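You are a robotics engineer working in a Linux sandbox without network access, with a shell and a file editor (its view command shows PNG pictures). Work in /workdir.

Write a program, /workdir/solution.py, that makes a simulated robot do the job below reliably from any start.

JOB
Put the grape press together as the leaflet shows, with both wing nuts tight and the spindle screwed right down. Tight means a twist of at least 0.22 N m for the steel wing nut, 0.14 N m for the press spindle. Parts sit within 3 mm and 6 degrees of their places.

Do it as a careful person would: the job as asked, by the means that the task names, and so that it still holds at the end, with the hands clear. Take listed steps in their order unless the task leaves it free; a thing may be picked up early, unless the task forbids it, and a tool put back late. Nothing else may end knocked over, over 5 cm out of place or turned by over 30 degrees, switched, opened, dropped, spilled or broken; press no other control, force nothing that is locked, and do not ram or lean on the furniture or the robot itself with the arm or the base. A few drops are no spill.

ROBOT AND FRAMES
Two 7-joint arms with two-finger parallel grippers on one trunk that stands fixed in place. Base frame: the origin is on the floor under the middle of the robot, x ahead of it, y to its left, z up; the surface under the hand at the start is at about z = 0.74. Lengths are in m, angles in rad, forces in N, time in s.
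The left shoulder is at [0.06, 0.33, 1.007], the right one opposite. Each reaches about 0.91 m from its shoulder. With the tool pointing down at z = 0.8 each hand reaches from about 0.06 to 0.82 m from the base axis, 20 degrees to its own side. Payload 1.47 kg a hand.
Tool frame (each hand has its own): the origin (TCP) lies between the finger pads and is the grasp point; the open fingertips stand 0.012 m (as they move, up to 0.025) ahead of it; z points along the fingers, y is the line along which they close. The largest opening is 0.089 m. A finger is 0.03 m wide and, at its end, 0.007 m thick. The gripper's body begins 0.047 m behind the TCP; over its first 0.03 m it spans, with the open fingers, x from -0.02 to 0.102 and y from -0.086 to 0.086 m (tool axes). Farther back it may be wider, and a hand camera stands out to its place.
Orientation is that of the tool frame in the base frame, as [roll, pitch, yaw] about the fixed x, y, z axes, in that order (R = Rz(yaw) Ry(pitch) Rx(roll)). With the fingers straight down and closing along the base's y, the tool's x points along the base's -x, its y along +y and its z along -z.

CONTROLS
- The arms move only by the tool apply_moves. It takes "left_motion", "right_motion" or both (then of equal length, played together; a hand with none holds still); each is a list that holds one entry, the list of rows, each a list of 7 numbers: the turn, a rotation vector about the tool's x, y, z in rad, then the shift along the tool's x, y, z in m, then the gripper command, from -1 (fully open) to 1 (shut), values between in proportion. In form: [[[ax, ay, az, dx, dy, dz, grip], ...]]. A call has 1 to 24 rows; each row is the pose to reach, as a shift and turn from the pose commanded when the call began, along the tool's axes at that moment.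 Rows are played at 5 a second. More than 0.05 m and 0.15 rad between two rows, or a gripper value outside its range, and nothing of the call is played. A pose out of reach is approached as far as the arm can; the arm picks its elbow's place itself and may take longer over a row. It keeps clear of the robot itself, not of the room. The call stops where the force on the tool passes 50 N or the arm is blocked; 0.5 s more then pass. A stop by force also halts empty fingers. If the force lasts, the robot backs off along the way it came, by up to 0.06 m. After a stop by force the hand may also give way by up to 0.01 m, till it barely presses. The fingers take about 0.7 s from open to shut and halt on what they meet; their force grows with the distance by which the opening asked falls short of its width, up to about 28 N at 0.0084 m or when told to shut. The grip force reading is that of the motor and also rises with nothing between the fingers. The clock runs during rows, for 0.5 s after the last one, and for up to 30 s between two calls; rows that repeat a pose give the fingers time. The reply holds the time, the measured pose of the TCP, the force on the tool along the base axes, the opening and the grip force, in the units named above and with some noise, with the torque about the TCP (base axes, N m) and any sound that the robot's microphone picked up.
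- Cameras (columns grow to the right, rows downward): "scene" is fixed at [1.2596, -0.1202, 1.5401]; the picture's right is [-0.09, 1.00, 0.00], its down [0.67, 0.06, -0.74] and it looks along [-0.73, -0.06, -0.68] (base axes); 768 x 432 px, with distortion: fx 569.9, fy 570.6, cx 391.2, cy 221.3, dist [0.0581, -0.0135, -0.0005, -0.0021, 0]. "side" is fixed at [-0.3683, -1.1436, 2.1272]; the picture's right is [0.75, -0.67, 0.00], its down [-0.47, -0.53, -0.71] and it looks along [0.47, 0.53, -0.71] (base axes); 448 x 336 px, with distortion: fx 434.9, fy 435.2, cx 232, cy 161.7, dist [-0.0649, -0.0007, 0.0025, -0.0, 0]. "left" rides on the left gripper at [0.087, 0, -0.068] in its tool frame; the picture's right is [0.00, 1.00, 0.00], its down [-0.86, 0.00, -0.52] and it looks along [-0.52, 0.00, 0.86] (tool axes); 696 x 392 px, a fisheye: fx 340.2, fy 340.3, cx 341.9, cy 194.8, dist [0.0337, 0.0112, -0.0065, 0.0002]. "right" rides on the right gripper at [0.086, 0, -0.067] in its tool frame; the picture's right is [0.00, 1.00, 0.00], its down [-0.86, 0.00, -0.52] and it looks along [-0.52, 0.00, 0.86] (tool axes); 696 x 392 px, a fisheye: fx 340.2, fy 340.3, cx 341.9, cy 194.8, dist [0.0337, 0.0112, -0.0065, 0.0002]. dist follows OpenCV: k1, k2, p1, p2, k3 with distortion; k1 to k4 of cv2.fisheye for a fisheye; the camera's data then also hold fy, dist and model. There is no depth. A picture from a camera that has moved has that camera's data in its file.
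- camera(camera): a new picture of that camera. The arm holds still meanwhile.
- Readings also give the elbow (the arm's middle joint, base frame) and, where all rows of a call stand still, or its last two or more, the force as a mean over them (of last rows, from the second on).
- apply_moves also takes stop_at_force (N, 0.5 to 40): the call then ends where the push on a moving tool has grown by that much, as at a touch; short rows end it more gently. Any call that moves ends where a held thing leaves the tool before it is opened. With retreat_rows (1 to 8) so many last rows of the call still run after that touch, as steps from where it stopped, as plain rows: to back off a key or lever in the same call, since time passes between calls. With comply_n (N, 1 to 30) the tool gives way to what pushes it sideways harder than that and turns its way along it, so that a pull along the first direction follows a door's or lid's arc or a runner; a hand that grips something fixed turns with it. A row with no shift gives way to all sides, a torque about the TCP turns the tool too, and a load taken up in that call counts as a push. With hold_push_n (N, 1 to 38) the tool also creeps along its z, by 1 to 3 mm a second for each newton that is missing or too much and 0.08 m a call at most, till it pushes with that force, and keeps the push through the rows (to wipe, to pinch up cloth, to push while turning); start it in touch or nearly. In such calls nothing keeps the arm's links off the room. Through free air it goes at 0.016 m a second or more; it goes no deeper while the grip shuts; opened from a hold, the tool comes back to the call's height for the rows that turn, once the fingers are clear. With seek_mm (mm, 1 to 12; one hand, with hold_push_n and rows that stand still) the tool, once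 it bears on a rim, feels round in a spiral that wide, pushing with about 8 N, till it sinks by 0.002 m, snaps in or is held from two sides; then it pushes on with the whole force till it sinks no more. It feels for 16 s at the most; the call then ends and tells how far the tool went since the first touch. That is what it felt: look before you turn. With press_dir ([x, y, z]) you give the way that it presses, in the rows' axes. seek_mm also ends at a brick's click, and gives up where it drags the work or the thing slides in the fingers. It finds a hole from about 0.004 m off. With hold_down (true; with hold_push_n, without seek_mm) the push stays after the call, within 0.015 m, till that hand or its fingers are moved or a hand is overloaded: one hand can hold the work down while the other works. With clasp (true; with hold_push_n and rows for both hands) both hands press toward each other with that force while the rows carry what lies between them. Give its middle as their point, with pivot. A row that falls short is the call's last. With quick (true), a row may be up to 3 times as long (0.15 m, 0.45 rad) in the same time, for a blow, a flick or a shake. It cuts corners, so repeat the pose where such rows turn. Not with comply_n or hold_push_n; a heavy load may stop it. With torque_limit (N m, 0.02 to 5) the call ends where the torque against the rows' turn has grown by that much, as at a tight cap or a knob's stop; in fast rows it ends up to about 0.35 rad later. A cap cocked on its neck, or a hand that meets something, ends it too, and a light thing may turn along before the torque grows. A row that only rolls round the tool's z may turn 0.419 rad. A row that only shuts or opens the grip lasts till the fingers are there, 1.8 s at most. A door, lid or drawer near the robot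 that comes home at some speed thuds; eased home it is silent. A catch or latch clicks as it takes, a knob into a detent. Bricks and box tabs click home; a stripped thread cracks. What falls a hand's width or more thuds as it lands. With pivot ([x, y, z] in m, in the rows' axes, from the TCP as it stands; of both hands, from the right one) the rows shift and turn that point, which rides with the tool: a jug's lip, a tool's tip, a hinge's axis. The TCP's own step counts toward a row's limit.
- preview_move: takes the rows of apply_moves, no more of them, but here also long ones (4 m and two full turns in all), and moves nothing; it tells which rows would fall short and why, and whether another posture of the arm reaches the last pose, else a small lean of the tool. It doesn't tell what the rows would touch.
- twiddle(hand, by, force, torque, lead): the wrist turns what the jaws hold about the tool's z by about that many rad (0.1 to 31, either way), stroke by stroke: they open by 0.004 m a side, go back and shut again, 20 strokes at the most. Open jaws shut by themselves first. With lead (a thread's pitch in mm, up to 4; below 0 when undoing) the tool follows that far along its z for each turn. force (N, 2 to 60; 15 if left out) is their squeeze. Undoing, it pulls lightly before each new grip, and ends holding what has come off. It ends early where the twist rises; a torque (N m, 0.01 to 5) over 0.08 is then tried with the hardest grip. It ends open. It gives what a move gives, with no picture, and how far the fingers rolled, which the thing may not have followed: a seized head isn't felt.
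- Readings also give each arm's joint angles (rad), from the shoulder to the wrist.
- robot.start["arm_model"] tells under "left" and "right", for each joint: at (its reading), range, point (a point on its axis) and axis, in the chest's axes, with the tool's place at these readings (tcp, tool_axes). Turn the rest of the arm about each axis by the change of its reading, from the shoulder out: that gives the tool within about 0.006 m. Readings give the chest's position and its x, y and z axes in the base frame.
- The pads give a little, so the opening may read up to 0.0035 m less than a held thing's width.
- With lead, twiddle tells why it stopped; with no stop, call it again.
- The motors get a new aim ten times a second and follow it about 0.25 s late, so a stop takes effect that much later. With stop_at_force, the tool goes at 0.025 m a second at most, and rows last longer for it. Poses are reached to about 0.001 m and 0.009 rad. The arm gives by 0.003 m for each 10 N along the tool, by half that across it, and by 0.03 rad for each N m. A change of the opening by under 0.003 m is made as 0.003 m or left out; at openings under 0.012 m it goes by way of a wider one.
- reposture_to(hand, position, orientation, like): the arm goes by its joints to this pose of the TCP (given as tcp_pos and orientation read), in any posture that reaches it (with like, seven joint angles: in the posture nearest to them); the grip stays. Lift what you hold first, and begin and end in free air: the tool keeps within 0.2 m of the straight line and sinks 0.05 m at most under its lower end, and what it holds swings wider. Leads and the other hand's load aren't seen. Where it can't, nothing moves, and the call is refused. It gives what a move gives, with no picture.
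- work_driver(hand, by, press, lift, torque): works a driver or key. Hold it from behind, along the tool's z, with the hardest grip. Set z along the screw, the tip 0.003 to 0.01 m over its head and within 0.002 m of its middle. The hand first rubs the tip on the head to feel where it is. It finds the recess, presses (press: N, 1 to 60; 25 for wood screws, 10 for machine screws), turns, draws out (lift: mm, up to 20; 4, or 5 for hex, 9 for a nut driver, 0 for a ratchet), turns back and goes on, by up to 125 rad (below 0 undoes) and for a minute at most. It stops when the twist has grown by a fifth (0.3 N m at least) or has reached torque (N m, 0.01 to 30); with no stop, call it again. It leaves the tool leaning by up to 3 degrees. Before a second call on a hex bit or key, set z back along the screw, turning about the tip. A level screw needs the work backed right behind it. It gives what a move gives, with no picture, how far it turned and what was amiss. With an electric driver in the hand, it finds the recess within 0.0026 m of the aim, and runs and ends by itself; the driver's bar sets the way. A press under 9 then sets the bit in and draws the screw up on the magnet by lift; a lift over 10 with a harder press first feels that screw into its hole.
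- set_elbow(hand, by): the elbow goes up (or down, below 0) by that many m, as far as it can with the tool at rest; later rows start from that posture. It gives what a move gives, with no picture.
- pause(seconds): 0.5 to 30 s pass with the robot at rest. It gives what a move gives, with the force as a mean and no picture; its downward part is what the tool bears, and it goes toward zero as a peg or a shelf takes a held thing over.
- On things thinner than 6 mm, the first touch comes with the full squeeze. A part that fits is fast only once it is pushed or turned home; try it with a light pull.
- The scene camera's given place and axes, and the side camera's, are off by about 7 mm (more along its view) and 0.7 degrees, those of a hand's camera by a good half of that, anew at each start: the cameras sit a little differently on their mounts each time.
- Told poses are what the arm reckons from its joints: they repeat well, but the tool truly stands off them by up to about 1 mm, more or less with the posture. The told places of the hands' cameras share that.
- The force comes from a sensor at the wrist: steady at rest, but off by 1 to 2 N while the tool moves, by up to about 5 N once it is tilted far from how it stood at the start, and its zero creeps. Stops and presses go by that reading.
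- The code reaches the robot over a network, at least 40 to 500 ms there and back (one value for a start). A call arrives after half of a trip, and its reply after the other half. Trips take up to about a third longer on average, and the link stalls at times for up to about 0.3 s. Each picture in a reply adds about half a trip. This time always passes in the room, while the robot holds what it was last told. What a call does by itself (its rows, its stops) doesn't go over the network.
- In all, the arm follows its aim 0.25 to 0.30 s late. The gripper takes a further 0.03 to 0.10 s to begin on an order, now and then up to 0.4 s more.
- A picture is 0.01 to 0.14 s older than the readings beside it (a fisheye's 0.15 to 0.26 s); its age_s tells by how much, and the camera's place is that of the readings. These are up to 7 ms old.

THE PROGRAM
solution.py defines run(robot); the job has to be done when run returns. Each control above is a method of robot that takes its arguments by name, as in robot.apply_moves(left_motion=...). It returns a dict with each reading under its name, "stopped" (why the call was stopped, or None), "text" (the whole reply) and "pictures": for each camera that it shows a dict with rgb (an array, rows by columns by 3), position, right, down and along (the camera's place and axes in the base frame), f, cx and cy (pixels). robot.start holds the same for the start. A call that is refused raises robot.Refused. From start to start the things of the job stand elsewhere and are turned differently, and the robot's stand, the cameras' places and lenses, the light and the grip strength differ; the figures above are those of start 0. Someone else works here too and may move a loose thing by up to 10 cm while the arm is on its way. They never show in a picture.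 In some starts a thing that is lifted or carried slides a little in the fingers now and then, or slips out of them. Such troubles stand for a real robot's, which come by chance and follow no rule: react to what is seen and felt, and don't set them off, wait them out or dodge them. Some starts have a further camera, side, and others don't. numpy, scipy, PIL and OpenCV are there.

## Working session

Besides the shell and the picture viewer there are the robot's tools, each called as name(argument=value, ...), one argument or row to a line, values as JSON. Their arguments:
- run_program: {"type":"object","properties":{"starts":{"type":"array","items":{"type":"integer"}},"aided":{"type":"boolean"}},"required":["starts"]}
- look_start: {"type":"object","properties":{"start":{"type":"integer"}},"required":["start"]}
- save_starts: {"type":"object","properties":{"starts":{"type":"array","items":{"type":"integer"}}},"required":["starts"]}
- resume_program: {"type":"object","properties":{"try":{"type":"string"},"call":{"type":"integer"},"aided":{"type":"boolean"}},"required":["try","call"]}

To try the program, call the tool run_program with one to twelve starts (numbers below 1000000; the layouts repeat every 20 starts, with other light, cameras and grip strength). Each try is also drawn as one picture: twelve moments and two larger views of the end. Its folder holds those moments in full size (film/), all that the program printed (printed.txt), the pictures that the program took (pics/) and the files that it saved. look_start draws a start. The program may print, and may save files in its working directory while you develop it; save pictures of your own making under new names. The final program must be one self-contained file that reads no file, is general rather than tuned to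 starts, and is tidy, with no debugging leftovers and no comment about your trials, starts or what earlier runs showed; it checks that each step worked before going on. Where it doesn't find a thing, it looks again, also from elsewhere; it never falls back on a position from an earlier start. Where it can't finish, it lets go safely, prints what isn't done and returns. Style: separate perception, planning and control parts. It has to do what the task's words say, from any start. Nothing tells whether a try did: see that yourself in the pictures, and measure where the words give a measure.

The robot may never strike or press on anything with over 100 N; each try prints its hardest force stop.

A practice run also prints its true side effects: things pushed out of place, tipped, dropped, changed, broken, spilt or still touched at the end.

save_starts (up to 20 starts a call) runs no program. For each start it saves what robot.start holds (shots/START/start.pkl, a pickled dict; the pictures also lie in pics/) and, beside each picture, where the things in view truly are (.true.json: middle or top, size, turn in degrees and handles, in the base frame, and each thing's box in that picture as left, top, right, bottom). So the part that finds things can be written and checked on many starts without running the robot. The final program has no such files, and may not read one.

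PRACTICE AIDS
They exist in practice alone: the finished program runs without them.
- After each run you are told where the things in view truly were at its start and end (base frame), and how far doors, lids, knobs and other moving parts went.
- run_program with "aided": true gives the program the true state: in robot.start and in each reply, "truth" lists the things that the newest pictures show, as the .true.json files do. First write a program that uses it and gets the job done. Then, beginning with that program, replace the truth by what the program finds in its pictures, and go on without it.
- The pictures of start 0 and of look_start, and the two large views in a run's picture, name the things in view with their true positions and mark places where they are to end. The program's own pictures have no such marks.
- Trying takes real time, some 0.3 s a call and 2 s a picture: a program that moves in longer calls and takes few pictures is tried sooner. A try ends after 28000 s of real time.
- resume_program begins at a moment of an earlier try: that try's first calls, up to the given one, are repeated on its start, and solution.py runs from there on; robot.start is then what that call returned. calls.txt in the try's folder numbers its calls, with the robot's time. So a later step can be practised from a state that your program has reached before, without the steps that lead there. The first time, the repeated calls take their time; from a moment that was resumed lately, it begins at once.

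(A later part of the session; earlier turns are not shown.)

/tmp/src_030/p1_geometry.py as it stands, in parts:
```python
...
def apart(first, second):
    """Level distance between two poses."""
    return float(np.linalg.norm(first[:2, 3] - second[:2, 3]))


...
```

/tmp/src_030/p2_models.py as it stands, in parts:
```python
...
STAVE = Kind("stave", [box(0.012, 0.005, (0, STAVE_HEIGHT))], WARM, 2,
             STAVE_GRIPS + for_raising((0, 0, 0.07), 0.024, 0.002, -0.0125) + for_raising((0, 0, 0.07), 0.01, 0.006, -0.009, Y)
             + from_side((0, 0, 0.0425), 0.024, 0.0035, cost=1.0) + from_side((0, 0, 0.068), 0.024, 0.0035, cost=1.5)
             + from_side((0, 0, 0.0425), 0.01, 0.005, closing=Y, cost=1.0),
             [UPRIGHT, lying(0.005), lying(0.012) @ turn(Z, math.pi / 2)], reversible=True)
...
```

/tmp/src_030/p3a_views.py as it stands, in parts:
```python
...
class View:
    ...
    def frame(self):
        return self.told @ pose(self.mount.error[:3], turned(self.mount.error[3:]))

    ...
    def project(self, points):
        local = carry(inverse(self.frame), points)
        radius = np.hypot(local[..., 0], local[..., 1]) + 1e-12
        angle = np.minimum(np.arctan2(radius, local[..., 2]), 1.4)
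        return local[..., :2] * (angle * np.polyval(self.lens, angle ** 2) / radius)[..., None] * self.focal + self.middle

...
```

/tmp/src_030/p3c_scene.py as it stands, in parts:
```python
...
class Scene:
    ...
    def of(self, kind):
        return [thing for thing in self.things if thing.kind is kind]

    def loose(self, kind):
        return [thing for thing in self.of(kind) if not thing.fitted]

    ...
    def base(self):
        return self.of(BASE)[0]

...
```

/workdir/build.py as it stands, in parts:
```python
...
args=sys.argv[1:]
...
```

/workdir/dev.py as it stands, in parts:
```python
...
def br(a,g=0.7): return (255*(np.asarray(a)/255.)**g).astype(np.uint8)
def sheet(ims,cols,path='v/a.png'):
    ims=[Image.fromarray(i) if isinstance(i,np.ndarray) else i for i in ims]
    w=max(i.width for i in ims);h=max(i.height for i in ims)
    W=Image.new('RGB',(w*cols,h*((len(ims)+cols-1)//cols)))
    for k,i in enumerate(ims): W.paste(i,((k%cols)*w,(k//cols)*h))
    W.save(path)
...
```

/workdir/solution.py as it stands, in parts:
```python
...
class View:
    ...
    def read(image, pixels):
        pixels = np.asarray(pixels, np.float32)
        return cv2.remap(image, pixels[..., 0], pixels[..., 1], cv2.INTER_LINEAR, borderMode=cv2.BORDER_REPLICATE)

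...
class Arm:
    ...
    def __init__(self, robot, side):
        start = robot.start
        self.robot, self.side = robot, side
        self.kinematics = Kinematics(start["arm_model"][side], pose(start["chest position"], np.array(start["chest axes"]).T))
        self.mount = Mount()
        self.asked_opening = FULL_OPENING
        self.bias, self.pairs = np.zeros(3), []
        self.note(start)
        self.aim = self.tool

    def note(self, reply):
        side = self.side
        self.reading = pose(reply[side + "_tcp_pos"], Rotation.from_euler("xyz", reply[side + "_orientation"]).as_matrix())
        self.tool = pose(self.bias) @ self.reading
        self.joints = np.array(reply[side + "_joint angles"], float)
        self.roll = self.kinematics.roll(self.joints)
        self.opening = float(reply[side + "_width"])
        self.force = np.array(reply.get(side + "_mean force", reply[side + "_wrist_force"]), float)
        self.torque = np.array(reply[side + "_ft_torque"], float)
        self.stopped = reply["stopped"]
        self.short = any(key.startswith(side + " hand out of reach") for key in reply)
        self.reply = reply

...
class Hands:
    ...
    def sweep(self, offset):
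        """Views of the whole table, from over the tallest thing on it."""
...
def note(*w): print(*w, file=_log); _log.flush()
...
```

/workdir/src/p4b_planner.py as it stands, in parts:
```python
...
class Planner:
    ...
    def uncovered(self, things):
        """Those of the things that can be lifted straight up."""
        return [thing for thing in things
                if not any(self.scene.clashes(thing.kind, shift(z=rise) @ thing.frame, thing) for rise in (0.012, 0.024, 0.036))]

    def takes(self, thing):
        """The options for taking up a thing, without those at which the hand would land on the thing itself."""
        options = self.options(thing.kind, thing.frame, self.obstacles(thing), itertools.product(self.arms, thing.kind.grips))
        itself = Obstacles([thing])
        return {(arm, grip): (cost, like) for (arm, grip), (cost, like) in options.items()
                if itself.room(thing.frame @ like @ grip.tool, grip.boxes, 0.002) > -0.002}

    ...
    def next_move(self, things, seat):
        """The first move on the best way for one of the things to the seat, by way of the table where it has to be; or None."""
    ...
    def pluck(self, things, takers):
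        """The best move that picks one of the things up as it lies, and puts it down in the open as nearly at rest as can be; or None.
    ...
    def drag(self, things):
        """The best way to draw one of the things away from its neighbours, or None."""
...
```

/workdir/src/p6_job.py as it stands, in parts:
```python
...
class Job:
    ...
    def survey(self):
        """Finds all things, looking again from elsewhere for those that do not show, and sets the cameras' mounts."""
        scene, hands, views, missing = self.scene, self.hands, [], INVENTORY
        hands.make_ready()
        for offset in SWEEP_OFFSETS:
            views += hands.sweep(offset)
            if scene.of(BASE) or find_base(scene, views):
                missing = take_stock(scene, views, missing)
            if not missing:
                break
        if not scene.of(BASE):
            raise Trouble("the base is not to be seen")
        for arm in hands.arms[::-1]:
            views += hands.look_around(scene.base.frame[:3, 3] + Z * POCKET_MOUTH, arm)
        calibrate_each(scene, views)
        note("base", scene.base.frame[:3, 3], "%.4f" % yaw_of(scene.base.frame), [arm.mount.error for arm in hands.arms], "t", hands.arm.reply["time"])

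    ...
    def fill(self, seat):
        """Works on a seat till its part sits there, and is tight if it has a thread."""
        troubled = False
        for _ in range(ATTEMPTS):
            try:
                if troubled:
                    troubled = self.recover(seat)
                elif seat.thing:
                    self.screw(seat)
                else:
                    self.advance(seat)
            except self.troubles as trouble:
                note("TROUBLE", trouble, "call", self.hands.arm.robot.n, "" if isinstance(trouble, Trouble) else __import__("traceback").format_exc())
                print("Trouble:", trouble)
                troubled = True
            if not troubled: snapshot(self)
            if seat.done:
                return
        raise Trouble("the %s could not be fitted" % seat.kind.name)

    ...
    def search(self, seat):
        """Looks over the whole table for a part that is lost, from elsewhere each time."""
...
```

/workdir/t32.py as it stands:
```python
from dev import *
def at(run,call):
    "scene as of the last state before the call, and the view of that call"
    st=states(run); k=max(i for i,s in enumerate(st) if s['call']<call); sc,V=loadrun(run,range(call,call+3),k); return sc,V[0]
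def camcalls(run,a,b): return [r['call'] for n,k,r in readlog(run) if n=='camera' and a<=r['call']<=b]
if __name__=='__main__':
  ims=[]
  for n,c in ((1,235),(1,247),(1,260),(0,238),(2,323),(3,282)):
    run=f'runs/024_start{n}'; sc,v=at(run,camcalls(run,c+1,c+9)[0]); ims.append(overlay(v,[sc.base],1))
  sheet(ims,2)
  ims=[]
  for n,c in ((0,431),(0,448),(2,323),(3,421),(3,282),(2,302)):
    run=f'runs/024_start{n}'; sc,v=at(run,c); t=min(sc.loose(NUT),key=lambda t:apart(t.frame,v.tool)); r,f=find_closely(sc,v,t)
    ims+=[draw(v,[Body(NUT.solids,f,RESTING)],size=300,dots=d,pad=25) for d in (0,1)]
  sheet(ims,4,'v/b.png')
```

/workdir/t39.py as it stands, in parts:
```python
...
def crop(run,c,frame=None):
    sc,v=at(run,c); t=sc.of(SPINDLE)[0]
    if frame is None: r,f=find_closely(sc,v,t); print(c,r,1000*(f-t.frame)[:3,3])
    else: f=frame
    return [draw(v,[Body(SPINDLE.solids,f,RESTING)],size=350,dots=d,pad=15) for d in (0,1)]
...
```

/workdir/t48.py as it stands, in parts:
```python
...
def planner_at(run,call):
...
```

```bash
cd /workdir; head -20 runs/030_start21/notes.txt | cut -c1-150; for f in runs/030*/notes.txt runs/028*/notes.txt; do echo $f $(grep stock $f | sed 's/  stock //; s/\[.*//' | tr '\n' ';'); done
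```

```text
  stock rack of staves 0.50 [0.582 0.164 0.74 ] 1.58 [0. 0. 1.]
  stock rack of staves 0.44 [ 0.573 -0.386  0.74 ] 1.61 [-0.  0.  1.]
  stock hoop 0.57 [0.727 0.133 0.74 ] -0.00 [-0.  0.  1.]
  stock plate 0.57 [0.706 0.339 0.74 ] 0.09 [0. 0. 1.]
  stock yoke 0.55 [ 0.473 -0.02   0.74 ] 1.48 [-0.  0.  1.]
  stock stand 0.49 [ 0.685 -0.456  0.74 ] 1.36 [-0. -0.  1.]
  stock leaflet 0.25 [ 0.837 -0.004  0.74 ] -0.02 [-0.  0.  1.]
  stock collar 0.51 [ 0.693 -0.589  0.74 ] 0.13 [-0. -0.  1.]
  stock collar 0.47 [ 0.818 -0.309  0.74 ] 0.13 [ 0. -0.  1.]
  stock spindle 0.39 [ 0.764 -0.357  0.744] -0.94 [0.288 0.949 0.125]
  stock wing nut 0.35 [ 0.809 -0.357  0.749] 0.24 [-0.  1. -0.]
  stock wing nut 0.33 [ 0.666 -0.269  0.741] 1.98 [0.03  0.009 1.   ]
  stock wing nut 0.34 [ 0.667 -0.269  0.742] -1.17 [-0.017 -0.     1.   ]
    re-park left [-0.49   0.579  1.285  1.454 -0.552  1.513  0.773]
  stock wing nut 0.34 [ 0.667 -0.269  0.74 ] 1.97 [ 0. -0.  1.]
base [ 0.675 -0.1    0.74 ] -0.0019 [array([-0.002, -0.002, -0.003,  0.001, -0.006, -0.003]), array([ 0.002,  0.002,  0.   ,  0.004, -0.004,  0.   ])]
  take plate left grip 1 cost 0.7 rating 0.73 moved [-0.698 -1.264  0.   ] t 376.0 j3 -0.0 call 140
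    pinch gap 0.0000 width 0.0240 [-0.44 -0.3   1.07]
    in hand 0.90 [ 0.408 -0.072 -1.833] [ 0.    -0.029  0.005]
    base 0.84 [ 0.245  0.512 -0.095]
runs/030_start21/notes.txt rack of staves 0.50 ;rack of staves 0.44 ;hoop 0.57 ;plate 0.57 ;yoke 0.55 ;stand 0.49 ;leaflet 0.25 ;collar 0.51 ;collar 0.47 ;spindle 0.39 ;wing nut 0.35 ;wing nut 0.33 ;wing nut 0.34 ;wing nut 0.34 ;
runs/030_start22/notes.txt rack of staves 0.52 ;rack of staves 0.45 ;hoop 0.54 ;plate 0.50 ;yoke 0.59 ;stand 0.50 ;leaflet 0.26 ;collar 0.61 ;collar 0.61 ;spindle 0.44 ;wing nut 0.46 ;wing nut 0.45 ;
runs/030_start29/notes.txt rack of staves 0.48 ;rack of staves 0.40 ;hoop 0.62 ;plate 0.52 ;yoke 0.60 ;stand 0.48 ;leaflet 0.30 ;collar 0.51 ;collar 0.49 ;spindle 0.45 ;wing nut 0.38 ;wing nut 0.36 ;
runs/030_start33/notes.txt rack of staves 0.58 ;rack of staves 0.54 ;hoop 0.64 ;plate 0.64 ;yoke 0.72 ;stand 0.61 ;leaflet 0.29 ;collar 0.70 ;collar 0.69 ;spindle 0.52 ;wing nut 0.45 ;wing nut 0.43 ;
runs/030_start34/notes.txt rack of staves 0.53 ;rack of staves 0.49 ;hoop 0.71 ;plate 0.65 ;yoke 0.62 ;stand 0.56 ;leaflet 0.28 ;collar 0.64 ;collar 0.63 ;spindle 0.44 ;wing nut 0.46 ;wing nut 0.44 ;
runs/030_start35/notes.txt rack of staves 0.57 ;rack of staves 0.44 ;hoop 0.68 ;plate 0.61 ;yoke 0.66 ;stand 0.44 ;leaflet 0.28 ;collar 0.54 ;collar 0.53 ;spindle 0.35 ;wing nut 0.41 ;wing nut 0.45 ;
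runs/028_start100/notes.txt rack of staves 0.58 ;rack of staves 0.52 ;hoop 0.66 ;plate 0.63 ;yoke 0.71 ;stand 0.61 ;leaflet 0.30 ;collar 0.68 ;collar 0.67 ;spindle 0.50 ;wing nut 0.48 ;wing nut 0.47 ;
runs/028_start101/notes.txt rack of staves 0.57 ;rack of staves 0.53 ;hoop 0.73 ;plate 0.65 ;yoke 0.64 ;stand 0.56 ;leaflet 0.30 ;collar 0.67 ;collar 0.62 ;spindle 0.42 ;wing nut 0.49 ;wing nut 0.40 ;
runs/028_start102/notes.txt rack of staves 0.55 ;rack of staves 0.52 ;hoop 0.63 ;plate 0.57 ;yoke 0.64 ;stand 0.53 ;leaflet 0.28 ;collar 0.63 ;collar 0.62 ;spindle 0.46 ;wing nut 0.49 ;wing nut 0.44 ;
runs/028_start103/notes.txt rack of staves 0.62 ;rack of staves 0.59 ;hoop 0.71 ;plate 0.63 ;yoke 0.78 ;stand 0.65 ;leaflet 0.34 ;collar 0.74 ;collar 0.68 ;spindle 0.55 ;wing nut 0.54 ;wing nut 0.51 ;
runs/028_start104/notes.txt rack of staves 0.56 ;rack of staves 0.53 ;hoop 0.66 ;plate 0.56 ;yoke 0.69 ;stand 0.62 ;leaflet 0.33 ;collar 0.72 ;collar 0.71 ;spindle 0.48 ;wing nut 0.51 ;wing nut 0.50 ;
runs/028_start105/notes.txt rack of staves 0.61 ;rack of staves 0.51 ;hoop 0.68 ;plate 0.47 ;yoke 0.67 ;stand 0.62 ;leaflet 0.33 ;collar 0.75 ;collar 0.75 ;spindle 0.51 ;wing nut 0.54 ;wing nut 0.53 ;
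runs/028_start106/notes.txt rack of staves 0.49 ;rack of staves 0.45 ;hoop 0.64 ;plate 0.53 ;yoke 0.63 ;stand 0.44 ;leaflet 0.26 ;collar 0.59 ;collar 0.57 ;spindle 0.37 ;wing nut 0.44 ;wing nut 0.40 ;
runs/028_start107/notes.txt
```

```bash
cd /workdir; python3 - <<'EOF'
p='src/p6_job.py'; s=open(p).read()
s=s.replace('''            views += hands.sweep(offset)
''','''            sweep = hands.sweep(offset)
            views = views[-len(sweep):] + sweep
''')
open(p,'w').write(s)
EOF
python3 build.py; cp solution.py /tmp/final_030.py; python3 - <<'EOF'
import ast,re
src=open('/tmp/final_030.py').read(); t=ast.parse(src)
print('note(' in src.replace('self.note(','').replace('def note(',''), 'snapshot' in src, 'STATE' in src, max(map(len,src.splitlines())))
# unused locals and names
for f in ast.walk(t):
    if isinstance(f,ast.FunctionDef):
        st={n.id for n in ast.walk(f) if isinstance(n,ast.Name) and isinstance(n.ctx,ast.Store)}|{a.arg for a in f.args.args}
        ld={n.id for n in ast.walk(f) if isinstance(n,ast.Name) and isinstance(n.ctx,ast.Load)}
        u=st-ld-{'_','self'}
        if u: print('unused in',f.name,u)
for n in ast.walk(t):
    if isinstance(n,(ast.FunctionDef,ast.ClassDef)) and len(re.findall(r'\b%s\b'%n.name,src))<2 and not n.name.startswith('__'): print('never used',n.name)
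for n in t.body:
    if isinstance(n,ast.Assign):
        for x in ast.walk(n.targets[0]):
            if isinstance(x,ast.Name) and len(re.findall(r'\b%s\b'%x.id,src))<2: print('const unused',x.id)
attrs={n.attr for n in ast.walk(t) if isinstance(n,ast.Attribute) and isinstance(n.ctx,ast.Store)}-{n.attr for n in ast.walk(t) if isinstance(n,ast.Attribute) and isinstance(n.ctx,ast.Load)}
print('attrs never read',attrs)
print(sum(len(l)>120 for l in src.splitlines()),'lines over 120;',sum(len(l)>140 for l in src.splitlines()),'over 140')
EOF
python3 build.py dev fault.py
```

```text
2275 lines
False False False 152
unused in set_down {'gap'}
never used rays
attrs never read {'reply'}
96 lines over 120; 7 over 140
2396 lines
```

run_program(
  starts=[43,45,48,52,56,58],
)

```text
start 43: the program ran to its end; ended at 1912 s after 808 calls; force stops 0; side effects: none; picture: runs/031_start43/film.png
truly, at the start (base frame, m): oak stave middle [0.417, 0.081, 0.796], turned -90.0 degrees; oak stave middle [0.417, 0.033, 0.796], turned -90.0 degrees; oak stave middle [0.417, -0.015, 0.796], turned -90.0 degrees; oak stave middle [0.477, 0.081, 0.796], turned -90.0 degrees; oak stave middle [0.477, 0.033, 0.796], turned -90.0 degrees; oak stave middle [0.477, -0.015, 0.796], turned -90.0 degrees; oak stave middle [0.393, -0.439, 0.796], turned -89.0 degrees; oak stave middle [0.394, -0.487, 0.796], turned -89.0 degrees; oak stave middle [0.395, -0.535, 0.796], turned -89.0 degrees; oak stave middle [0.453, -0.437, 0.796], turned -89.0 degrees; oak stave middle [0.454, -0.485, 0.796], turned -89.0 degrees; oak stave middle [0.455, -0.533, 0.796], turned -89.0 degrees; pressing plate middle [0.501, 0.22, 0.773], turned 14.0 degrees; basket hoop middle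 [0.661, 0.138, 0.748], turned -98.0 degrees; press yoke middle [0.367, -0.197, 0.751], turned 91.0 degrees; brass collar middle [0.333, -0.502, 0.755], turned 121.0 degrees
truly, at the end (base frame, m): oak stave middle [0.581, -0.186, 0.812], turned 105.0 degrees; oak stave middle [0.469, -0.215, 0.812], turned 105.0 degrees; oak stave middle [0.581, -0.215, 0.812], turned -105.0 degrees; oak stave middle [0.566, -0.16, 0.812], turned 135.0 degrees; oak stave middle [0.54, -0.144, 0.812], turned 165.0 degrees; oak stave middle [0.566, -0.242, 0.812], turned -135.0 degrees; oak stave middle [0.469, -0.185, 0.812], turned 75.0 degrees; oak stave middle [0.484, -0.159, 0.812], turned 45.0 degrees; oak stave middle [0.54, -0.256, 0.812], turned 15.0 degrees; oak stave middle [0.484, -0.241, 0.812], turned -45.0 degrees; oak stave middle [0.51, -0.257, 0.812], turned -15.0 degrees; oak stave middle [0.51, -0.144, 0.812], turned 15.0 degrees; pressing plate middle [0.525, -0.201, 0.803], turned 10.0 degrees; basket hoop middle [0.524, -0.201, 0.849], turned -173.0 degrees; press yoke middle [0.525, -0.2, 0.891], turned 89.0 degrees; brass collar middle [0.525, -0.307, 0.865], turned 129.0 degrees
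Trouble: the stave slipped out of the fingers
Trouble: the fingers did not get hold of the stave
Trouble: the fingers did not get hold of the stave
Trouble: the collar slipped out of the fingers
Trouble: the collar slipped out of the fingers
Trouble: the wing nut slipped out of the fingers
Trouble: the wing nut slipped out of the fingers
The press is put together.

start 45: the program ran to its end; ended at 2332 s after 960 calls; force stops 0; side effects: none; picture: runs/031_start45/film.png
truly, at the start (base frame, m): oak stave middle [0.438, 0.226, 0.796], turned -90.0 degrees; oak stave middle [0.438, 0.178, 0.796], turned -90.0 degrees; oak stave middle [0.438, 0.13, 0.796], turned -90.0 degrees; oak stave middle [0.498, 0.226, 0.796], turned -90.0 degrees; oak stave middle [0.498, 0.178, 0.796], turned -90.0 degrees; oak stave middle [0.498, 0.13, 0.796], turned -90.0 degrees; oak stave middle [0.469, -0.286, 0.796], turned -86.0 degrees; oak stave middle [0.472, -0.334, 0.796], turned -86.0 degrees; oak stave middle [0.475, -0.382, 0.796], turned -86.0 degrees; oak stave middle [0.529, -0.283, 0.796], turned -86.0 degrees; oak stave middle [0.532, -0.331, 0.796], turned -86.0 degrees; oak stave middle [0.535, -0.378, 0.796], turned -86.0 degrees; pressing plate middle [0.856, 0.233, 0.773], turned -13.0 degrees; basket hoop middle [0.66, 0.207, 0.748], turned -92.0 degrees; press yoke middle [0.448, -0.082, 0.751], turned -97.0 degrees; brass collar middle [0.602, -0.321, 0.755], turned 47.0 degrees
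truly, at the end (base frame, m): oak stave middle [0.681, -0.035, 0.812], turned -75.0 degrees; oak stave middle [0.666, -0.009, 0.812], turned 135.0 degrees; oak stave middle [0.681, -0.065, 0.812], turned -105.0 degrees; oak stave middle [0.61, 0.006, 0.812], turned -165.0 degrees; oak stave middle [0.64, 0.006, 0.812], turned 165.0 degrees; oak stave middle [0.666, -0.091, 0.812], turned -135.0 degrees; oak stave middle [0.61, -0.106, 0.812], turned -14.0 degrees; oak stave middle [0.584, -0.009, 0.812], turned 45.0 degrees; oak stave middle [0.64, -0.106, 0.812], turned 15.0 degrees; oak stave middle [0.584, -0.091, 0.812], turned 135.0 degrees; oak stave middle [0.569, -0.035, 0.812], turned 76.0 degrees; oak stave middle [0.569, -0.065, 0.812], turned 105.0 degrees; pressing plate middle [0.625, -0.05, 0.803], turned -27.0 degrees; basket hoop middle [0.625, -0.051, 0.849], turned 174.0 degrees; press yoke middle [0.625, -0.05, 0.891], turned -90.0 degrees; brass collar middle [0.625, 0.057, 0.865], turned 85.0 degrees
Trouble: the plate slipped out of the fingers
Trouble: the plate slipped out of the fingers
Trouble: the stave slipped out of the fingers
Trouble: the hoop slipped out of the fingers
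Trouble: the hoop slipped out of the fingers
Trouble: the fingers did not get hold of the hoop
Trouble: the collar slipped out of the fingers
Trouble: the collar slipped out of the fingers
Trouble: the wing nut slipped out of the fingers
Trouble: the wing nut slipped out of the fingers
The press is put together.

start 48: the program ran to its end; ended at 2092 s after 763 calls; force stops 0; side effects: none; picture: runs/031_start48/film.png
truly, at the start (base frame, m): oak stave middle [0.341, 0.125, 0.796], turned -94.0 degrees; oak stave middle [0.338, 0.077, 0.796], turned -94.0 degrees; oak stave middle [0.334, 0.029, 0.796], turned -94.0 degrees; oak stave middle [0.401, 0.121, 0.796], turned -94.0 degrees; oak stave middle [0.398, 0.073, 0.796], turned -94.0 degrees; oak stave middle [0.394, 0.025, 0.796], turned -94.0 degrees; oak stave middle [0.361, -0.346, 0.796], turned -88.0 degrees; oak stave middle [0.362, -0.394, 0.796], turned -88.0 degrees; oak stave middle [0.364, -0.442, 0.796], turned -88.0 degrees; oak stave middle [0.421, -0.344, 0.796], turned -88.0 degrees; oak stave middle [0.422, -0.392, 0.796], turned -88.0 degrees; oak stave middle [0.424, -0.44, 0.796], turned -88.0 degrees; pressing plate middle [0.434, 0.31, 0.773], turned -131.0 degrees; basket hoop middle [0.527, 0.078, 0.748], turned -102.0 degrees; press yoke middle [0.282, -0.196, 0.751], turned -91.0 degrees; brass collar middle [0.476, -0.41, 0.755], turned 172.0 degrees
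truly, at the end (base frame, m): oak stave middle [0.531, -0.166, 0.812], turned -105.0 degrees; oak stave middle [0.49, -0.094, 0.812], turned 165.0 degrees; oak stave middle [0.531, -0.135, 0.812], turned -75.0 degrees; oak stave middle [0.516, -0.191, 0.812], turned -135.0 degrees; oak stave middle [0.433, -0.191, 0.812], turned -46.0 degrees; oak stave middle [0.516, -0.109, 0.812], turned -44.0 degrees; oak stave middle [0.46, -0.206, 0.812], turned -15.0 degrees; oak stave middle [0.46, -0.094, 0.812], turned 16.0 degrees; oak stave middle [0.489, -0.206, 0.812], turned 15.0 degrees; oak stave middle [0.419, -0.135, 0.812], turned 76.0 degrees; oak stave middle [0.434, -0.109, 0.812], turned 45.0 degrees; oak stave middle [0.491, -0.166, 0.803], turned -54.0 degrees; pressing plate middle [0.474, -0.149, 0.803], turned -178.0 degrees; basket hoop middle [0.475, -0.151, 0.849], turned -90.0 degrees; press yoke middle [0.474, -0.151, 0.891], turned -90.0 degrees; brass collar middle [0.476, -0.044, 0.865], turned -135.0 degrees
Trouble: the plate is not where it was
Trouble: the stave slipped out of the fingers
Trouble: the stave slipped out of the fingers
Trouble: no grip reaches the stave
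Trouble: no grip reaches the stave
Trouble: no grip reaches the stave
Trouble: no grip reaches the stave
Trouble: no grip reaches the stave
Trouble: no grip reaches the stave
Trouble: no grip reaches the stave
GAVE UP the stave could not be fitted
Trouble: the collar slipped out of the fingers
Trouble: the collar slipped out of the fingers
The press is put together.

start 52: the program ran to its end; ended at 1749 s after 765 calls; force stops 0; side effects: none; picture: runs/031_start52/film.png
truly, at the start (base frame, m): oak stave middle [0.399, 0.269, 0.796], turned -88.0 degrees; oak stave middle [0.4, 0.221, 0.796], turned -88.0 degrees; oak stave middle [0.402, 0.173, 0.796], turned -88.0 degrees; oak stave middle [0.458, 0.271, 0.796], turned -88.0 degrees; oak stave middle [0.46, 0.223, 0.796], turned -88.0 degrees; oak stave middle [0.462, 0.175, 0.796], turned -88.0 degrees; oak stave middle [0.373, -0.26, 0.796], turned -105.0 degrees; oak stave middle [0.36, -0.307, 0.796], turned -105.0 degrees; oak stave middle [0.348, -0.353, 0.796], turned -105.0 degrees; oak stave middle [0.431, -0.276, 0.796], turned -105.0 degrees; oak stave middle [0.418, -0.322, 0.796], turned -105.0 degrees; oak stave middle [0.406, -0.369, 0.796], turned -105.0 degrees; pressing plate middle [0.516, 0.376, 0.773], turned -73.0 degrees; basket hoop middle [0.583, 0.189, 0.748], turned 9.0 degrees; press yoke middle [0.364, -0.018, 0.751], turned -92.0 degrees; brass collar middle [0.353, -0.178, 0.755], turned 10.0 degrees
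truly, at the end (base frame, m): oak stave middle [0.51, 0.006, 0.812], turned -166.0 degrees; oak stave middle [0.58, -0.066, 0.812], turned -106.0 degrees; oak stave middle [0.581, -0.036, 0.812], turned -75.0 degrees; oak stave middle [0.483, -0.091, 0.812], turned 135.0 degrees; oak stave middle [0.565, -0.092, 0.812], turned -136.0 degrees; oak stave middle [0.54, 0.005, 0.812], turned -15.0 degrees; oak stave middle [0.566, -0.01, 0.812], turned -45.0 degrees; oak stave middle [0.484, -0.009, 0.812], turned -135.0 degrees; oak stave middle [0.509, -0.106, 0.812], turned 165.0 degrees; oak stave middle [0.539, -0.107, 0.812], turned -166.0 degrees; oak stave middle [0.469, -0.036, 0.812], turned -104.0 degrees; oak stave middle [0.468, -0.065, 0.812], turned -76.0 degrees; pressing plate middle [0.525, -0.051, 0.803], turned 107.0 degrees; basket hoop middle [0.525, -0.051, 0.849], turned -36.0 degrees; press yoke middle [0.524, -0.051, 0.891], turned -90.0 degrees; brass collar middle [0.526, 0.055, 0.865], turned 31.0 degrees
Trouble: the plate slipped out of the fingers
Trouble: the plate slipped out of the fingers
Trouble: the stave slipped out of the fingers
Trouble: the stave slipped out of the fingers
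Trouble: the fingers did not get hold of the spindle
The press is put together.

start 56: the program ran to its end; ended at 1909 s after 775 calls; force stops 0; side effects: none; picture: runs/031_start56/film.png
truly, at the start (base frame, m): oak stave middle [0.506, 0.116, 0.796], turned -86.0 degrees; oak stave middle [0.509, 0.068, 0.796], turned -86.0 degrees; oak stave middle [0.512, 0.02, 0.796], turned -86.0 degrees; oak stave middle [0.566, 0.12, 0.796], turned -86.0 degrees; oak stave middle [0.569, 0.072, 0.796], turned -86.0 degrees; oak stave middle [0.572, 0.024, 0.796], turned -86.0 degrees; oak stave middle [0.487, -0.355, 0.796], turned -56.0 degrees; oak stave middle [0.514, -0.395, 0.796], turned -56.0 degrees; oak stave middle [0.541, -0.435, 0.796], turned -56.0 degrees; oak stave middle [0.537, -0.322, 0.796], turned -56.0 degrees; oak stave middle [0.564, -0.361, 0.796], turned -56.0 degrees; oak stave middle [0.59, -0.401, 0.796], turned -56.0 degrees; pressing plate middle [0.524, 0.285, 0.773], turned 52.0 degrees; basket hoop middle [0.77, 0.21, 0.748], turned 55.0 degrees; press yoke middle [0.407, -0.164, 0.751], turned -96.0 degrees; brass collar middle [0.663, -0.398, 0.755], turned 15.0 degrees
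truly, at the end (base frame, m): oak stave middle [0.59, -0.094, 0.812], turned 166.0 degrees; oak stave middle [0.519, -0.165, 0.812], turned 105.0 degrees; oak stave middle [0.56, -0.206, 0.812], turned -16.0 degrees; oak stave middle [0.616, -0.191, 0.812], turned -135.0 degrees; oak stave middle [0.56, -0.094, 0.812], turned -166.0 degrees; oak stave middle [0.519, -0.135, 0.812], turned -106.0 degrees; oak stave middle [0.59, -0.206, 0.812], turned 15.0 degrees; oak stave middle [0.616, -0.109, 0.812], turned -45.0 degrees; oak stave middle [0.631, -0.135, 0.812], turned 104.0 degrees; oak stave middle [0.534, -0.191, 0.812], turned -46.0 degrees; oak stave middle [0.534, -0.109, 0.812], turned 45.0 degrees; oak stave middle [0.631, -0.165, 0.812], turned 74.0 degrees; pressing plate middle [0.575, -0.15, 0.803], turned -44.0 degrees; basket hoop middle [0.575, -0.15, 0.849], turned 35.0 degrees; press yoke middle [0.575, -0.15, 0.891], turned -90.0 degrees; brass collar middle [0.575, -0.256, 0.865], turned 33.0 degrees
Trouble: the stave slipped out of the fingers
Trouble: the hoop slipped out of the fingers
Trouble: the wing nut slipped out of the fingers
Trouble: the wing nut slipped out of the fingers
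Trouble: the spindle slipped out of the fingers
The press is put together.

start 58: the program ran to its end; ended at 2136 s after 906 calls; force stops 0; side effects: none; picture: runs/031_start58/film.png
truly, at the start (base frame, m): oak stave middle [0.468, 0.283, 0.796], turned -105.0 degrees; oak stave middle [0.455, 0.236, 0.796], turned -105.0 degrees; oak stave middle [0.443, 0.19, 0.796], turned -105.0 degrees; oak stave middle [0.526, 0.267, 0.796], turned -105.0 degrees; oak stave middle [0.513, 0.221, 0.796], turned -105.0 degrees; oak stave middle [0.501, 0.175, 0.796], turned -105.0 degrees; oak stave middle [0.517, -0.189, 0.796], turned -101.0 degrees; oak stave middle [0.508, -0.236, 0.796], turned -101.0 degrees; oak stave middle [0.499, -0.283, 0.796], turned -101.0 degrees; oak stave middle [0.576, -0.2, 0.796], turned -101.0 degrees; oak stave middle [0.567, -0.247, 0.796], turned -101.0 degrees; oak stave middle [0.558, -0.294, 0.796], turned -101.0 degrees; pressing plate middle [0.645, 0.485, 0.773], turned 59.0 degrees; basket hoop middle [0.682, 0.246, 0.748], turned -87.0 degrees; press yoke middle [0.437, -0.008, 0.751], turned -87.0 degrees; brass collar middle [0.752, -0.342, 0.755], turned 91.0 degrees
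truly, at the end (base frame, m): oak stave middle [0.666, 0.041, 0.812], turned 135.0 degrees; oak stave middle [0.61, 0.056, 0.812], turned -165.0 degrees; oak stave middle [0.681, -0.015, 0.812], turned -105.0 degrees; oak stave middle [0.64, 0.056, 0.812], turned 165.0 degrees; oak stave middle [0.632, 0.028, 0.8], turned -103.0 degrees; oak stave middle [0.666, -0.041, 0.812], turned -135.0 degrees; oak stave middle [0.639, -0.056, 0.812], turned -165.0 degrees; oak stave middle [0.681, 0.015, 0.812], turned -76.0 degrees; oak stave middle [0.569, 0.015, 0.812], turned -104.0 degrees; oak stave middle [0.609, -0.056, 0.812], turned 164.0 degrees; oak stave middle [0.569, -0.015, 0.812], turned -75.0 degrees; oak stave middle [0.584, 0.041, 0.812], turned -135.0 degrees; pressing plate middle [0.625, 0.001, 0.803], turned -13.0 degrees; basket hoop middle [0.625, -0.001, 0.849], turned -112.0 degrees; press yoke middle [0.625, 0.0, 0.891], turned -90.0 degrees; brass collar middle [0.624, 0.107, 0.865], turned 141.0 degrees
Trouble: the plate slipped out of the fingers
Trouble: the stave slipped out of the fingers
Trouble: the stave does not go into its place
Trouble: the stave slipped out of the fingers
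Trouble: no grip reaches the stave
Trouble: no grip reaches the stave
Trouble: no grip reaches the stave
Trouble: no grip reaches the stave
Trouble: no grip reaches the stave
Trouble: no grip reaches the stave
Trouble: no grip reaches the stave
GAVE UP the stave could not be fitted
Trouble: the collar slipped out of the fingers
Trouble: the collar slipped out of the fingers
Trouble: the spindle slipped out of the fingers
Trouble: the spindle slipped out of the fingers
The press is put together.
```

```bash
cd /workdir; for n in 48 58; do grep -n "DROP stave" runs/031_start$n/notes.txt | cut -c1-140; awk '/DROP stave/{c++} c==2{print; k++} k>16{exit}' runs/031_start$n/notes.txt | cut -c1-170; done; grep END runs/031*/notes.txt
```

```text
64:DROP stave at [ 0.428 -0.011  0.888] call 142
83:DROP stave at [ 0.453 -0.143  0.896] call 172
DROP stave at [ 0.453 -0.143  0.896] call 172
TROUBLE the stave slipped out of the fingers call 173 
  carrier base 0.49 [-0.132 -0.062 -0.   ]
  located stave 0.65 [ 0.463 -0.192  0.79 ] up [ 0.045 -0.943  0.329] was [ 0.453 -0.143  0.896] t 540.2
    seated? 0.09 [ 0.299  0.481 16.923] [ 0.011 -0.005 -0.044]
  carrier rack 0.59 [ 0.035 -0.182 -0.   ]
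  take stave right grip 1 cost 1.4 rating 0.43 moved [0. 0. 0.] t 563.6 j3 0.9 call 183
    pinch gap -0.0001 width 0.0101 [ 0.18 -0.21  0.69]
    in hand 0.97 [ 0.256 -0.057  0.381] [-0.002 -0.     0.012]
    base 0.82 [0.04  0.1   0.104]
    lowered gap 0.0004 [ 0.2 -0.5  0.4]
    seated? 0.59 [-0.385 -0.472  1.008] [-0.005 -0.002  0.02 ]
    re-park right [-0.644 -0.243  1.176  2.354  0.264  0.7    0.082]
  carrier rack 0.56 [-0.073 -0.033  0.   ]
  take stave right grip 0 cost 0.9 rating 0.47 moved [0. 0. 0.] t 598.3 j3 0.4 call 196
    pinch gap -0.0001 width 0.0101 [ 0.08 -0.14  0.46]
    in hand 0.99 [-0.118 -0.009  0.588] [ 0.    -0.002  0.006]
62:DROP stave at [0.534 0.25  0.865] call 147
109:DROP stave at [ 0.598 -0.033  0.877] call 234
DROP stave at [ 0.598 -0.033  0.877] call 234
TROUBLE the stave slipped out of the fingers call 235 
  carrier base 0.49 [ 0.254 -0.224 -0.   ]
  located stave 0.48 [0.588 0.039 0.8  ] up [ 1.    -0.003 -0.001] was [ 0.598 -0.033  0.877] t 601.0
    seated? 0.10 [ 0.836  1.494 -0.102] [0.004 0.002 0.062]
  carrier rack 0.64 [0.112 0.073 0.   ]
  take stave right grip 1 cost 1.4 rating 0.46 moved [0. 0. 0.] t 612.0 j3 0.6 call 245
    pinch gap -0.0004 width 0.0100 [-0.19  0.58 -0.25]
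    in hand 1.00 [-0.119  0.029  0.227] [-0.    -0.006 -0.002]
    base 0.87 [ 0.479  0.053 -0.393]
    lowered gap 0.0007 [-0.5 -0.9  2.1]
    seated? 0.51 [ 0.105  0.331 -0.441] [ 0.004  0.002 -0.021]
  carrier rack 0.63 [ 0.148 -0.029 -0.   ]
  take stave right grip 0 cost 0.2 rating 0.46 moved [0. 0. 0.] t 637.2 j3 0.6 call 256
    pinch gap -0.0001 width 0.0100 [-0.29  0.34 -0.16]
    in hand 0.92 [-0.4    0.059  1.841] [-0.001 -0.004  0.007]
    base 0.85 [-0.745 -0.184 -0.227]
runs/031_start43/notes.txt:END cpu 306 s, rss 563 MB
runs/031_start45/notes.txt:END cpu 359 s, rss 559 MB
runs/031_start48/notes.txt:END cpu 361 s, rss 569 MB
runs/031_start52/notes.txt:END cpu 280 s, rss 577 MB
runs/031_start56/notes.txt:END cpu 273 s, rss 548 MB
runs/031_start58/notes.txt:END cpu 414 s, rss 584 MB
```

```bash
cd /workdir; cat > t62.py <<'EOF'
from t32 import *
ims=[]
for run,c in (('runs/031_start48',174),('runs/031_start58',236)):
    cs=camcalls(run,c,c+9)[:3]
    for k in cs:
        sc,v=at(run,k); p=v.project(sc.base.middle); x,y=p.astype(int)
        ims.append(Image.fromarray(br(v.rgb)).crop((x-170,y-150,x+170,y+150)).resize((442,390),Image.BICUBIC))
sheet(ims,3)
EOF
python3 t62.py; for n in 48 58; do grep -n -B3 -A3 "no grip" runs/031_start$n/notes.txt | head -24 | cut -c1-170; done
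```

```text
124-    base 0.81 [ 0.07   0.282 -0.136]
125-    lowered gap 0.0013 [-1.3 -0.4  4.2]
126-    seated? 0.55 [ 0.251 -0.491  1.313] [-0.006  0.003  0.003]
127:TROUBLE no grip reaches the stave call 259 
128-  carrier base 0.46 [ 0.005 -0.078 -0.   ]
129-  located stave 0.58 [ 0.462 -0.191  0.79 ] up [-0.014 -0.94   0.34 ] was [ 0.463 -0.192  0.79 ] t 790.5
130-    seated? 0.08 [ 1.06   0.785 25.842] [0.001 0.002 0.11 ]
131:TROUBLE no grip reaches the stave call 266 
132-  carrier base 0.43 [ 0.029 -0.139 -0.   ]
133-  located stave 0.58 [ 0.462 -0.192  0.79 ] up [-0.015 -0.94   0.34 ] was [ 0.462 -0.191  0.79 ] t 829.4
134-    seated? 0.09 [ 1.161  0.432 18.243] [0.    0.001 0.117]
135:TROUBLE no grip reaches the stave call 274 
136-  carrier base 0.44 [ 0.024 -0.117 -0.   ]
137-  located stave 0.57 [ 0.462 -0.192  0.79 ] up [-0.009 -0.94   0.34 ] was [ 0.462 -0.192  0.79 ] t 867.3
138-    seated? 0.08 [ 0.751  0.802 25.334] [0.003 0.001 0.109]
139:TROUBLE no grip reaches the stave call 282 
140-  carrier base 0.45 [ 0.023  0.08  -0.   ]
141-  located stave 0.58 [ 0.462 -0.192  0.789] up [0.004 0.941 0.34 ] was [ 0.462 -0.192  0.79 ] t 904.2
142-    seated? 0.05 [ 0.843 -0.224 24.353] [ 0.002 -0.006  0.054]
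143:TROUBLE no grip reaches the stave call 290 
144-  carrier base 0.45 [-0.017  0.002 -0.   ]
145-  located stave 0.46 [ 0.463 -0.188  0.783] up [0.178 0.884 0.432] was [ 0.462 -0.192  0.789] t 943.4
146-    seated? 0.06 [ 0.644 -1.103 24.898] [-0.012 -0.002  0.005]
147:TROUBLE no grip reaches the stave call 298 
140-  [284] apply_moves stopped in row 19 (right hand): the force on the tool changed by as mu 
141-    lowered gap 0.0019 [-0.4  0.2  0.1]
142-    seated? 0.60 [-0.128  0.101 -1.267] [-0.002 -0.002 -0.005]
143:TROUBLE no grip reaches the stave call 287 
144-  carrier base 0.41 [ 1.338 -0.54  -0.   ]
145-  located stave 0.50 [0.573 0.042 0.796] up [ 0.989 -0.126  0.08 ] was [0.588 0.039 0.8  ] t 730.2
146-    seated? 0.10 [ 1.414  0.491 24.546] [-0.001  0.001  0.081]
147:TROUBLE no grip reaches the stave call 297 
148-  carrier base 0.37 [-0.041  0.086 -0.   ]
149-  located stave 0.48 [0.664 0.023 0.795] up [0.975 0.183 0.127] was [0.573 0.042 0.796] t 765.6
150-    seated? 0.11 [ 0.631  0.156 24.664] [-0.012 -0.008  0.097]
151:TROUBLE no grip reaches the stave call 305 
152-  carrier base 0.37 [ 0.032  0.08  -0.   ]
153-  located stave 0.49 [0.574 0.043 0.794] up [ 0.983 -0.143  0.114] was [0.664 0.023 0.795] t 800.1
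154-    seated? 0.10 [ 0.567  1.017 20.721] [0.006 0.006 0.087]
155:TROUBLE no grip reaches the stave call 313 
156-  carrier base 0.37 [-0.08  -0.015 -0.   ]
157-  located stave 0.51 [0.573 0.043 0.793] up [ 0.985 -0.129  0.117] was [0.574 0.043 0.794] t 835.7
158-    seated? 0.10 [ 0.835  0.489 24.599] [-0.004 -0.006  0.006]
159:TROUBLE no grip reaches the stave call 321 
160-  carrier base 0.36 [-0.138  0.026 -0.   ]
161-  located stave 0.47 [0.674 0.018 0.798] up [ 1.    -0.018  0.02 ] was [0.573 0.043 0.793] t 869.9
162-    seated? 0.11 [ 0.965  0.549 25.339] [-0.012 -0.007  0.075]
163:TROUBLE no grip reaches the stave call 329 
```

View /workdir/v/a.png

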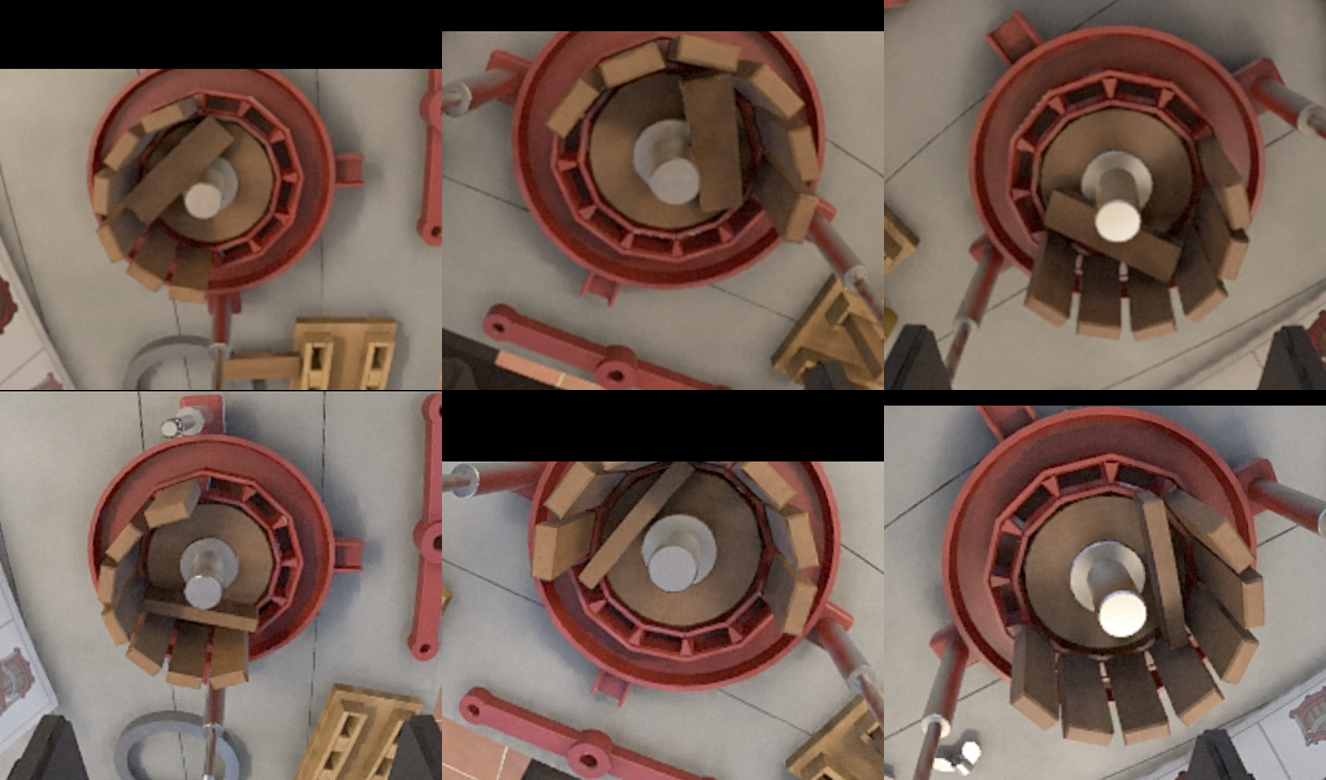

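```bash
cd /workdir; ls runs | cut -c1-3 | uniq -c | tr '\n' ' '; python3 - <<'EOF'
import glob,re,numpy as np
for f in sorted(glob.glob('runs/0[23]*/notes.txt')):
    L=open(f).read().splitlines(); b=None
    for i,l in enumerate(L):
        if l.startswith('base ['): b=np.array([float(x) for x in re.findall(r'-?\d+\.\d*',l)[:2]])
        if l.startswith('TROUBLE') and 'slipped' in l and not any('DROP' in x for x in L[max(i-3,0):i]) and b is not None:
            m=next((x for x in L[i:i+8] if 'located' in x),None)
            if m and 'was' in m:
                w=np.array([float(x) for x in re.findall(r'-?\d+\.\d*',m.split('was')[1])[:3]]); r=re.search(r'row (\d+)',L[i-1])
                print(f[5:17],l.split()[2:4],'row',r and r[1],'height %.3f'%(w[2]-.74),'from base %.3f'%np.linalg.norm(w[:2]-b))
EOF
cat > t63.py <<'EOF'
from t48 import *
for run,call in (('031_start48',183),('031_start58',245)):
    sc,P,seat=planner_at('runs/'+run,call-2); t=min(sc.loose(STAVE),key=lambda t:apart(t.frame,sc.base.frame)); print(t.middle,t.frame[2,:3],len([x for x in sc.of(STAVE) if x.fitted]))
    t0=time.time(); print('uncovered',len(P.uncovered([t])),'takes',len(P.takes(t)),'next',P.next_move([t],seat)); m=P.pluck([t],P.arms); print('pluck',m and (m.cost,m.grip.width),time.time()-t0)
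    d=P.drag([t]); print('drag',d and (d.way,d.cost))
    F=sorted([x for x in sc.of(STAVE) if x.fitted],key=lambda x:np.linalg.norm(x.middle-t.middle))
    for k,x in enumerate(F):
        sc.things.remove(x); t0=time.time(); m=P.pluck([t],P.arms); print(' without',k+1,'takes',len(P.takes(t)),'pluck',m and (round(m.cost,1),round(m.grip.width,3)),'%.0fs'%(time.time()-t0))
EOF
python3 t63.py
```

```text
      1 002       1 003       1 004       1 005       1 006       2 007       1 008       1 009       1 010       1 011       1 012       2 013       1 014       1 015       1 016       1 017       1 018       1 019       1 020       1 021      12 022       4 023       4 024       4 025       4 026       4 027       8 028       8 029       6 030       6 031 024_start2/n ['wing', 'nut'] row 1 height 0.036 from base 0.179
025_start12/ ['spindle', 'slipped'] row 1 height 0.039 from base 0.240
025_start12/ ['spindle', 'slipped'] row 7 height 0.178 from base 0.215
025_start13/ ['yoke', 'slipped'] row 1 height 0.029 from base 0.177
026_start19/ ['spindle', 'slipped'] row 1 height 0.034 from base 0.491
027_start16/ ['collar', 'slipped'] row 1 height 0.028 from base 0.262
028_start102 ['wing', 'nut'] row 5 height 0.119 from base 0.182
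028_start105 ['collar', 'slipped'] row 9 height 0.173 from base 0.156
029_start121 ['collar', 'slipped'] row 1 height 0.028 from base 0.196
029_start121 ['yoke', 'slipped'] row 4 height 0.202 from base 0.002
029_start121 ['yoke', 'slipped'] row 1 height 0.202 from base 0.003
029_start121 ['yoke', 'slipped'] row 2 height 0.213 from base 0.003
029_start121 ['yoke', 'slipped'] row 3 height 0.213 from base 0.002
029_start121 ['yoke', 'slipped'] row 1 height 0.206 from base 0.005
029_start121 ['yoke', 'slipped'] row 1 height 0.213 from base 0.005
029_start127 ['stave', 'slipped'] row None height 0.043 from base 0.265
029_start127 ['wing', 'nut'] row 9 height 0.044 from base 0.163
029_start128 ['collar', 'slipped'] row 6 height 0.159 from base 0.163
029_start128 ['wing', 'nut'] row 1 height 0.038 from base 0.259
029_start130 ['stave', 'slipped'] row 7 height 0.152 from base 0.077
029_start136 ['wing', 'nut'] row 14 height 0.039 from base 0.355
030_start22/ ['spindle', 'slipped'] row 10 height 0.152 from base 0.242
030_start33/ ['plate', 'slipped'] row 6 height 0.121 from base 0.364
030_start33/ ['wing', 'nut'] row None height 0.028 from base 0.185
030_start34/ ['yoke', 'slipped'] row 1 height 0.028 from base 0.181
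031_start45/ ['wing', 'nut'] row 20 height 0.134 from base 0.279
031_start58/ ['spindle', 'slipped'] row 1 height 0.038 from base 0.381
state at 180
[ 0.4944 -0.1675  0.804 ] [ 0.0452 -0.9432  0.3292] 6
uncovered 1 takes 0 next None
pluck None 5.788818597793579
drag None
 without 1 takes 0 pluck None 2s
 without 2 takes 0 pluck (np.float64(4.6), np.float64(0.026)) 3s
 without 3 takes 0 pluck (np.float64(4.6), np.float64(0.026)) 3s
 without 4 takes 0 pluck (np.float64(4.3), np.float64(0.026)) 2s
 without 5 takes 5 pluck (np.float64(3.2), np.float64(0.026)) 1s
 without 6 takes 5 pluck (np.float64(2.4), np.float64(0.026)) 1s
state at 243
[0.6295 0.0288 0.8   ] [ 1.     -0.0032 -0.0007] 7
uncovered 1 takes 0 next None
pluck None 3.834216356277466
drag (array([-0.05,  0.  ,  0.  ]), np.float64(2.5691318896533586))
 without 1 takes 0 pluck None 2s
 without 2 takes 2 pluck (np.float64(3.1), np.float64(0.012)) 1s
 without 3 takes 2 pluck (np.float64(3.1), np.float64(0.012)) 1s
 without 4 takes 2 pluck (np.float64(3.1), np.float64(0.012)) 1s
 without 5 takes 2 pluck (np.float64(3.1), np.float64(0.012)) 1s
 without 6 takes 2 pluck (np.float64(3.1), np.float64(0.012)) 1s
 without 7 takes 2 pluck (np.float64(3.1), np.float64(0.012)) 1s
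```

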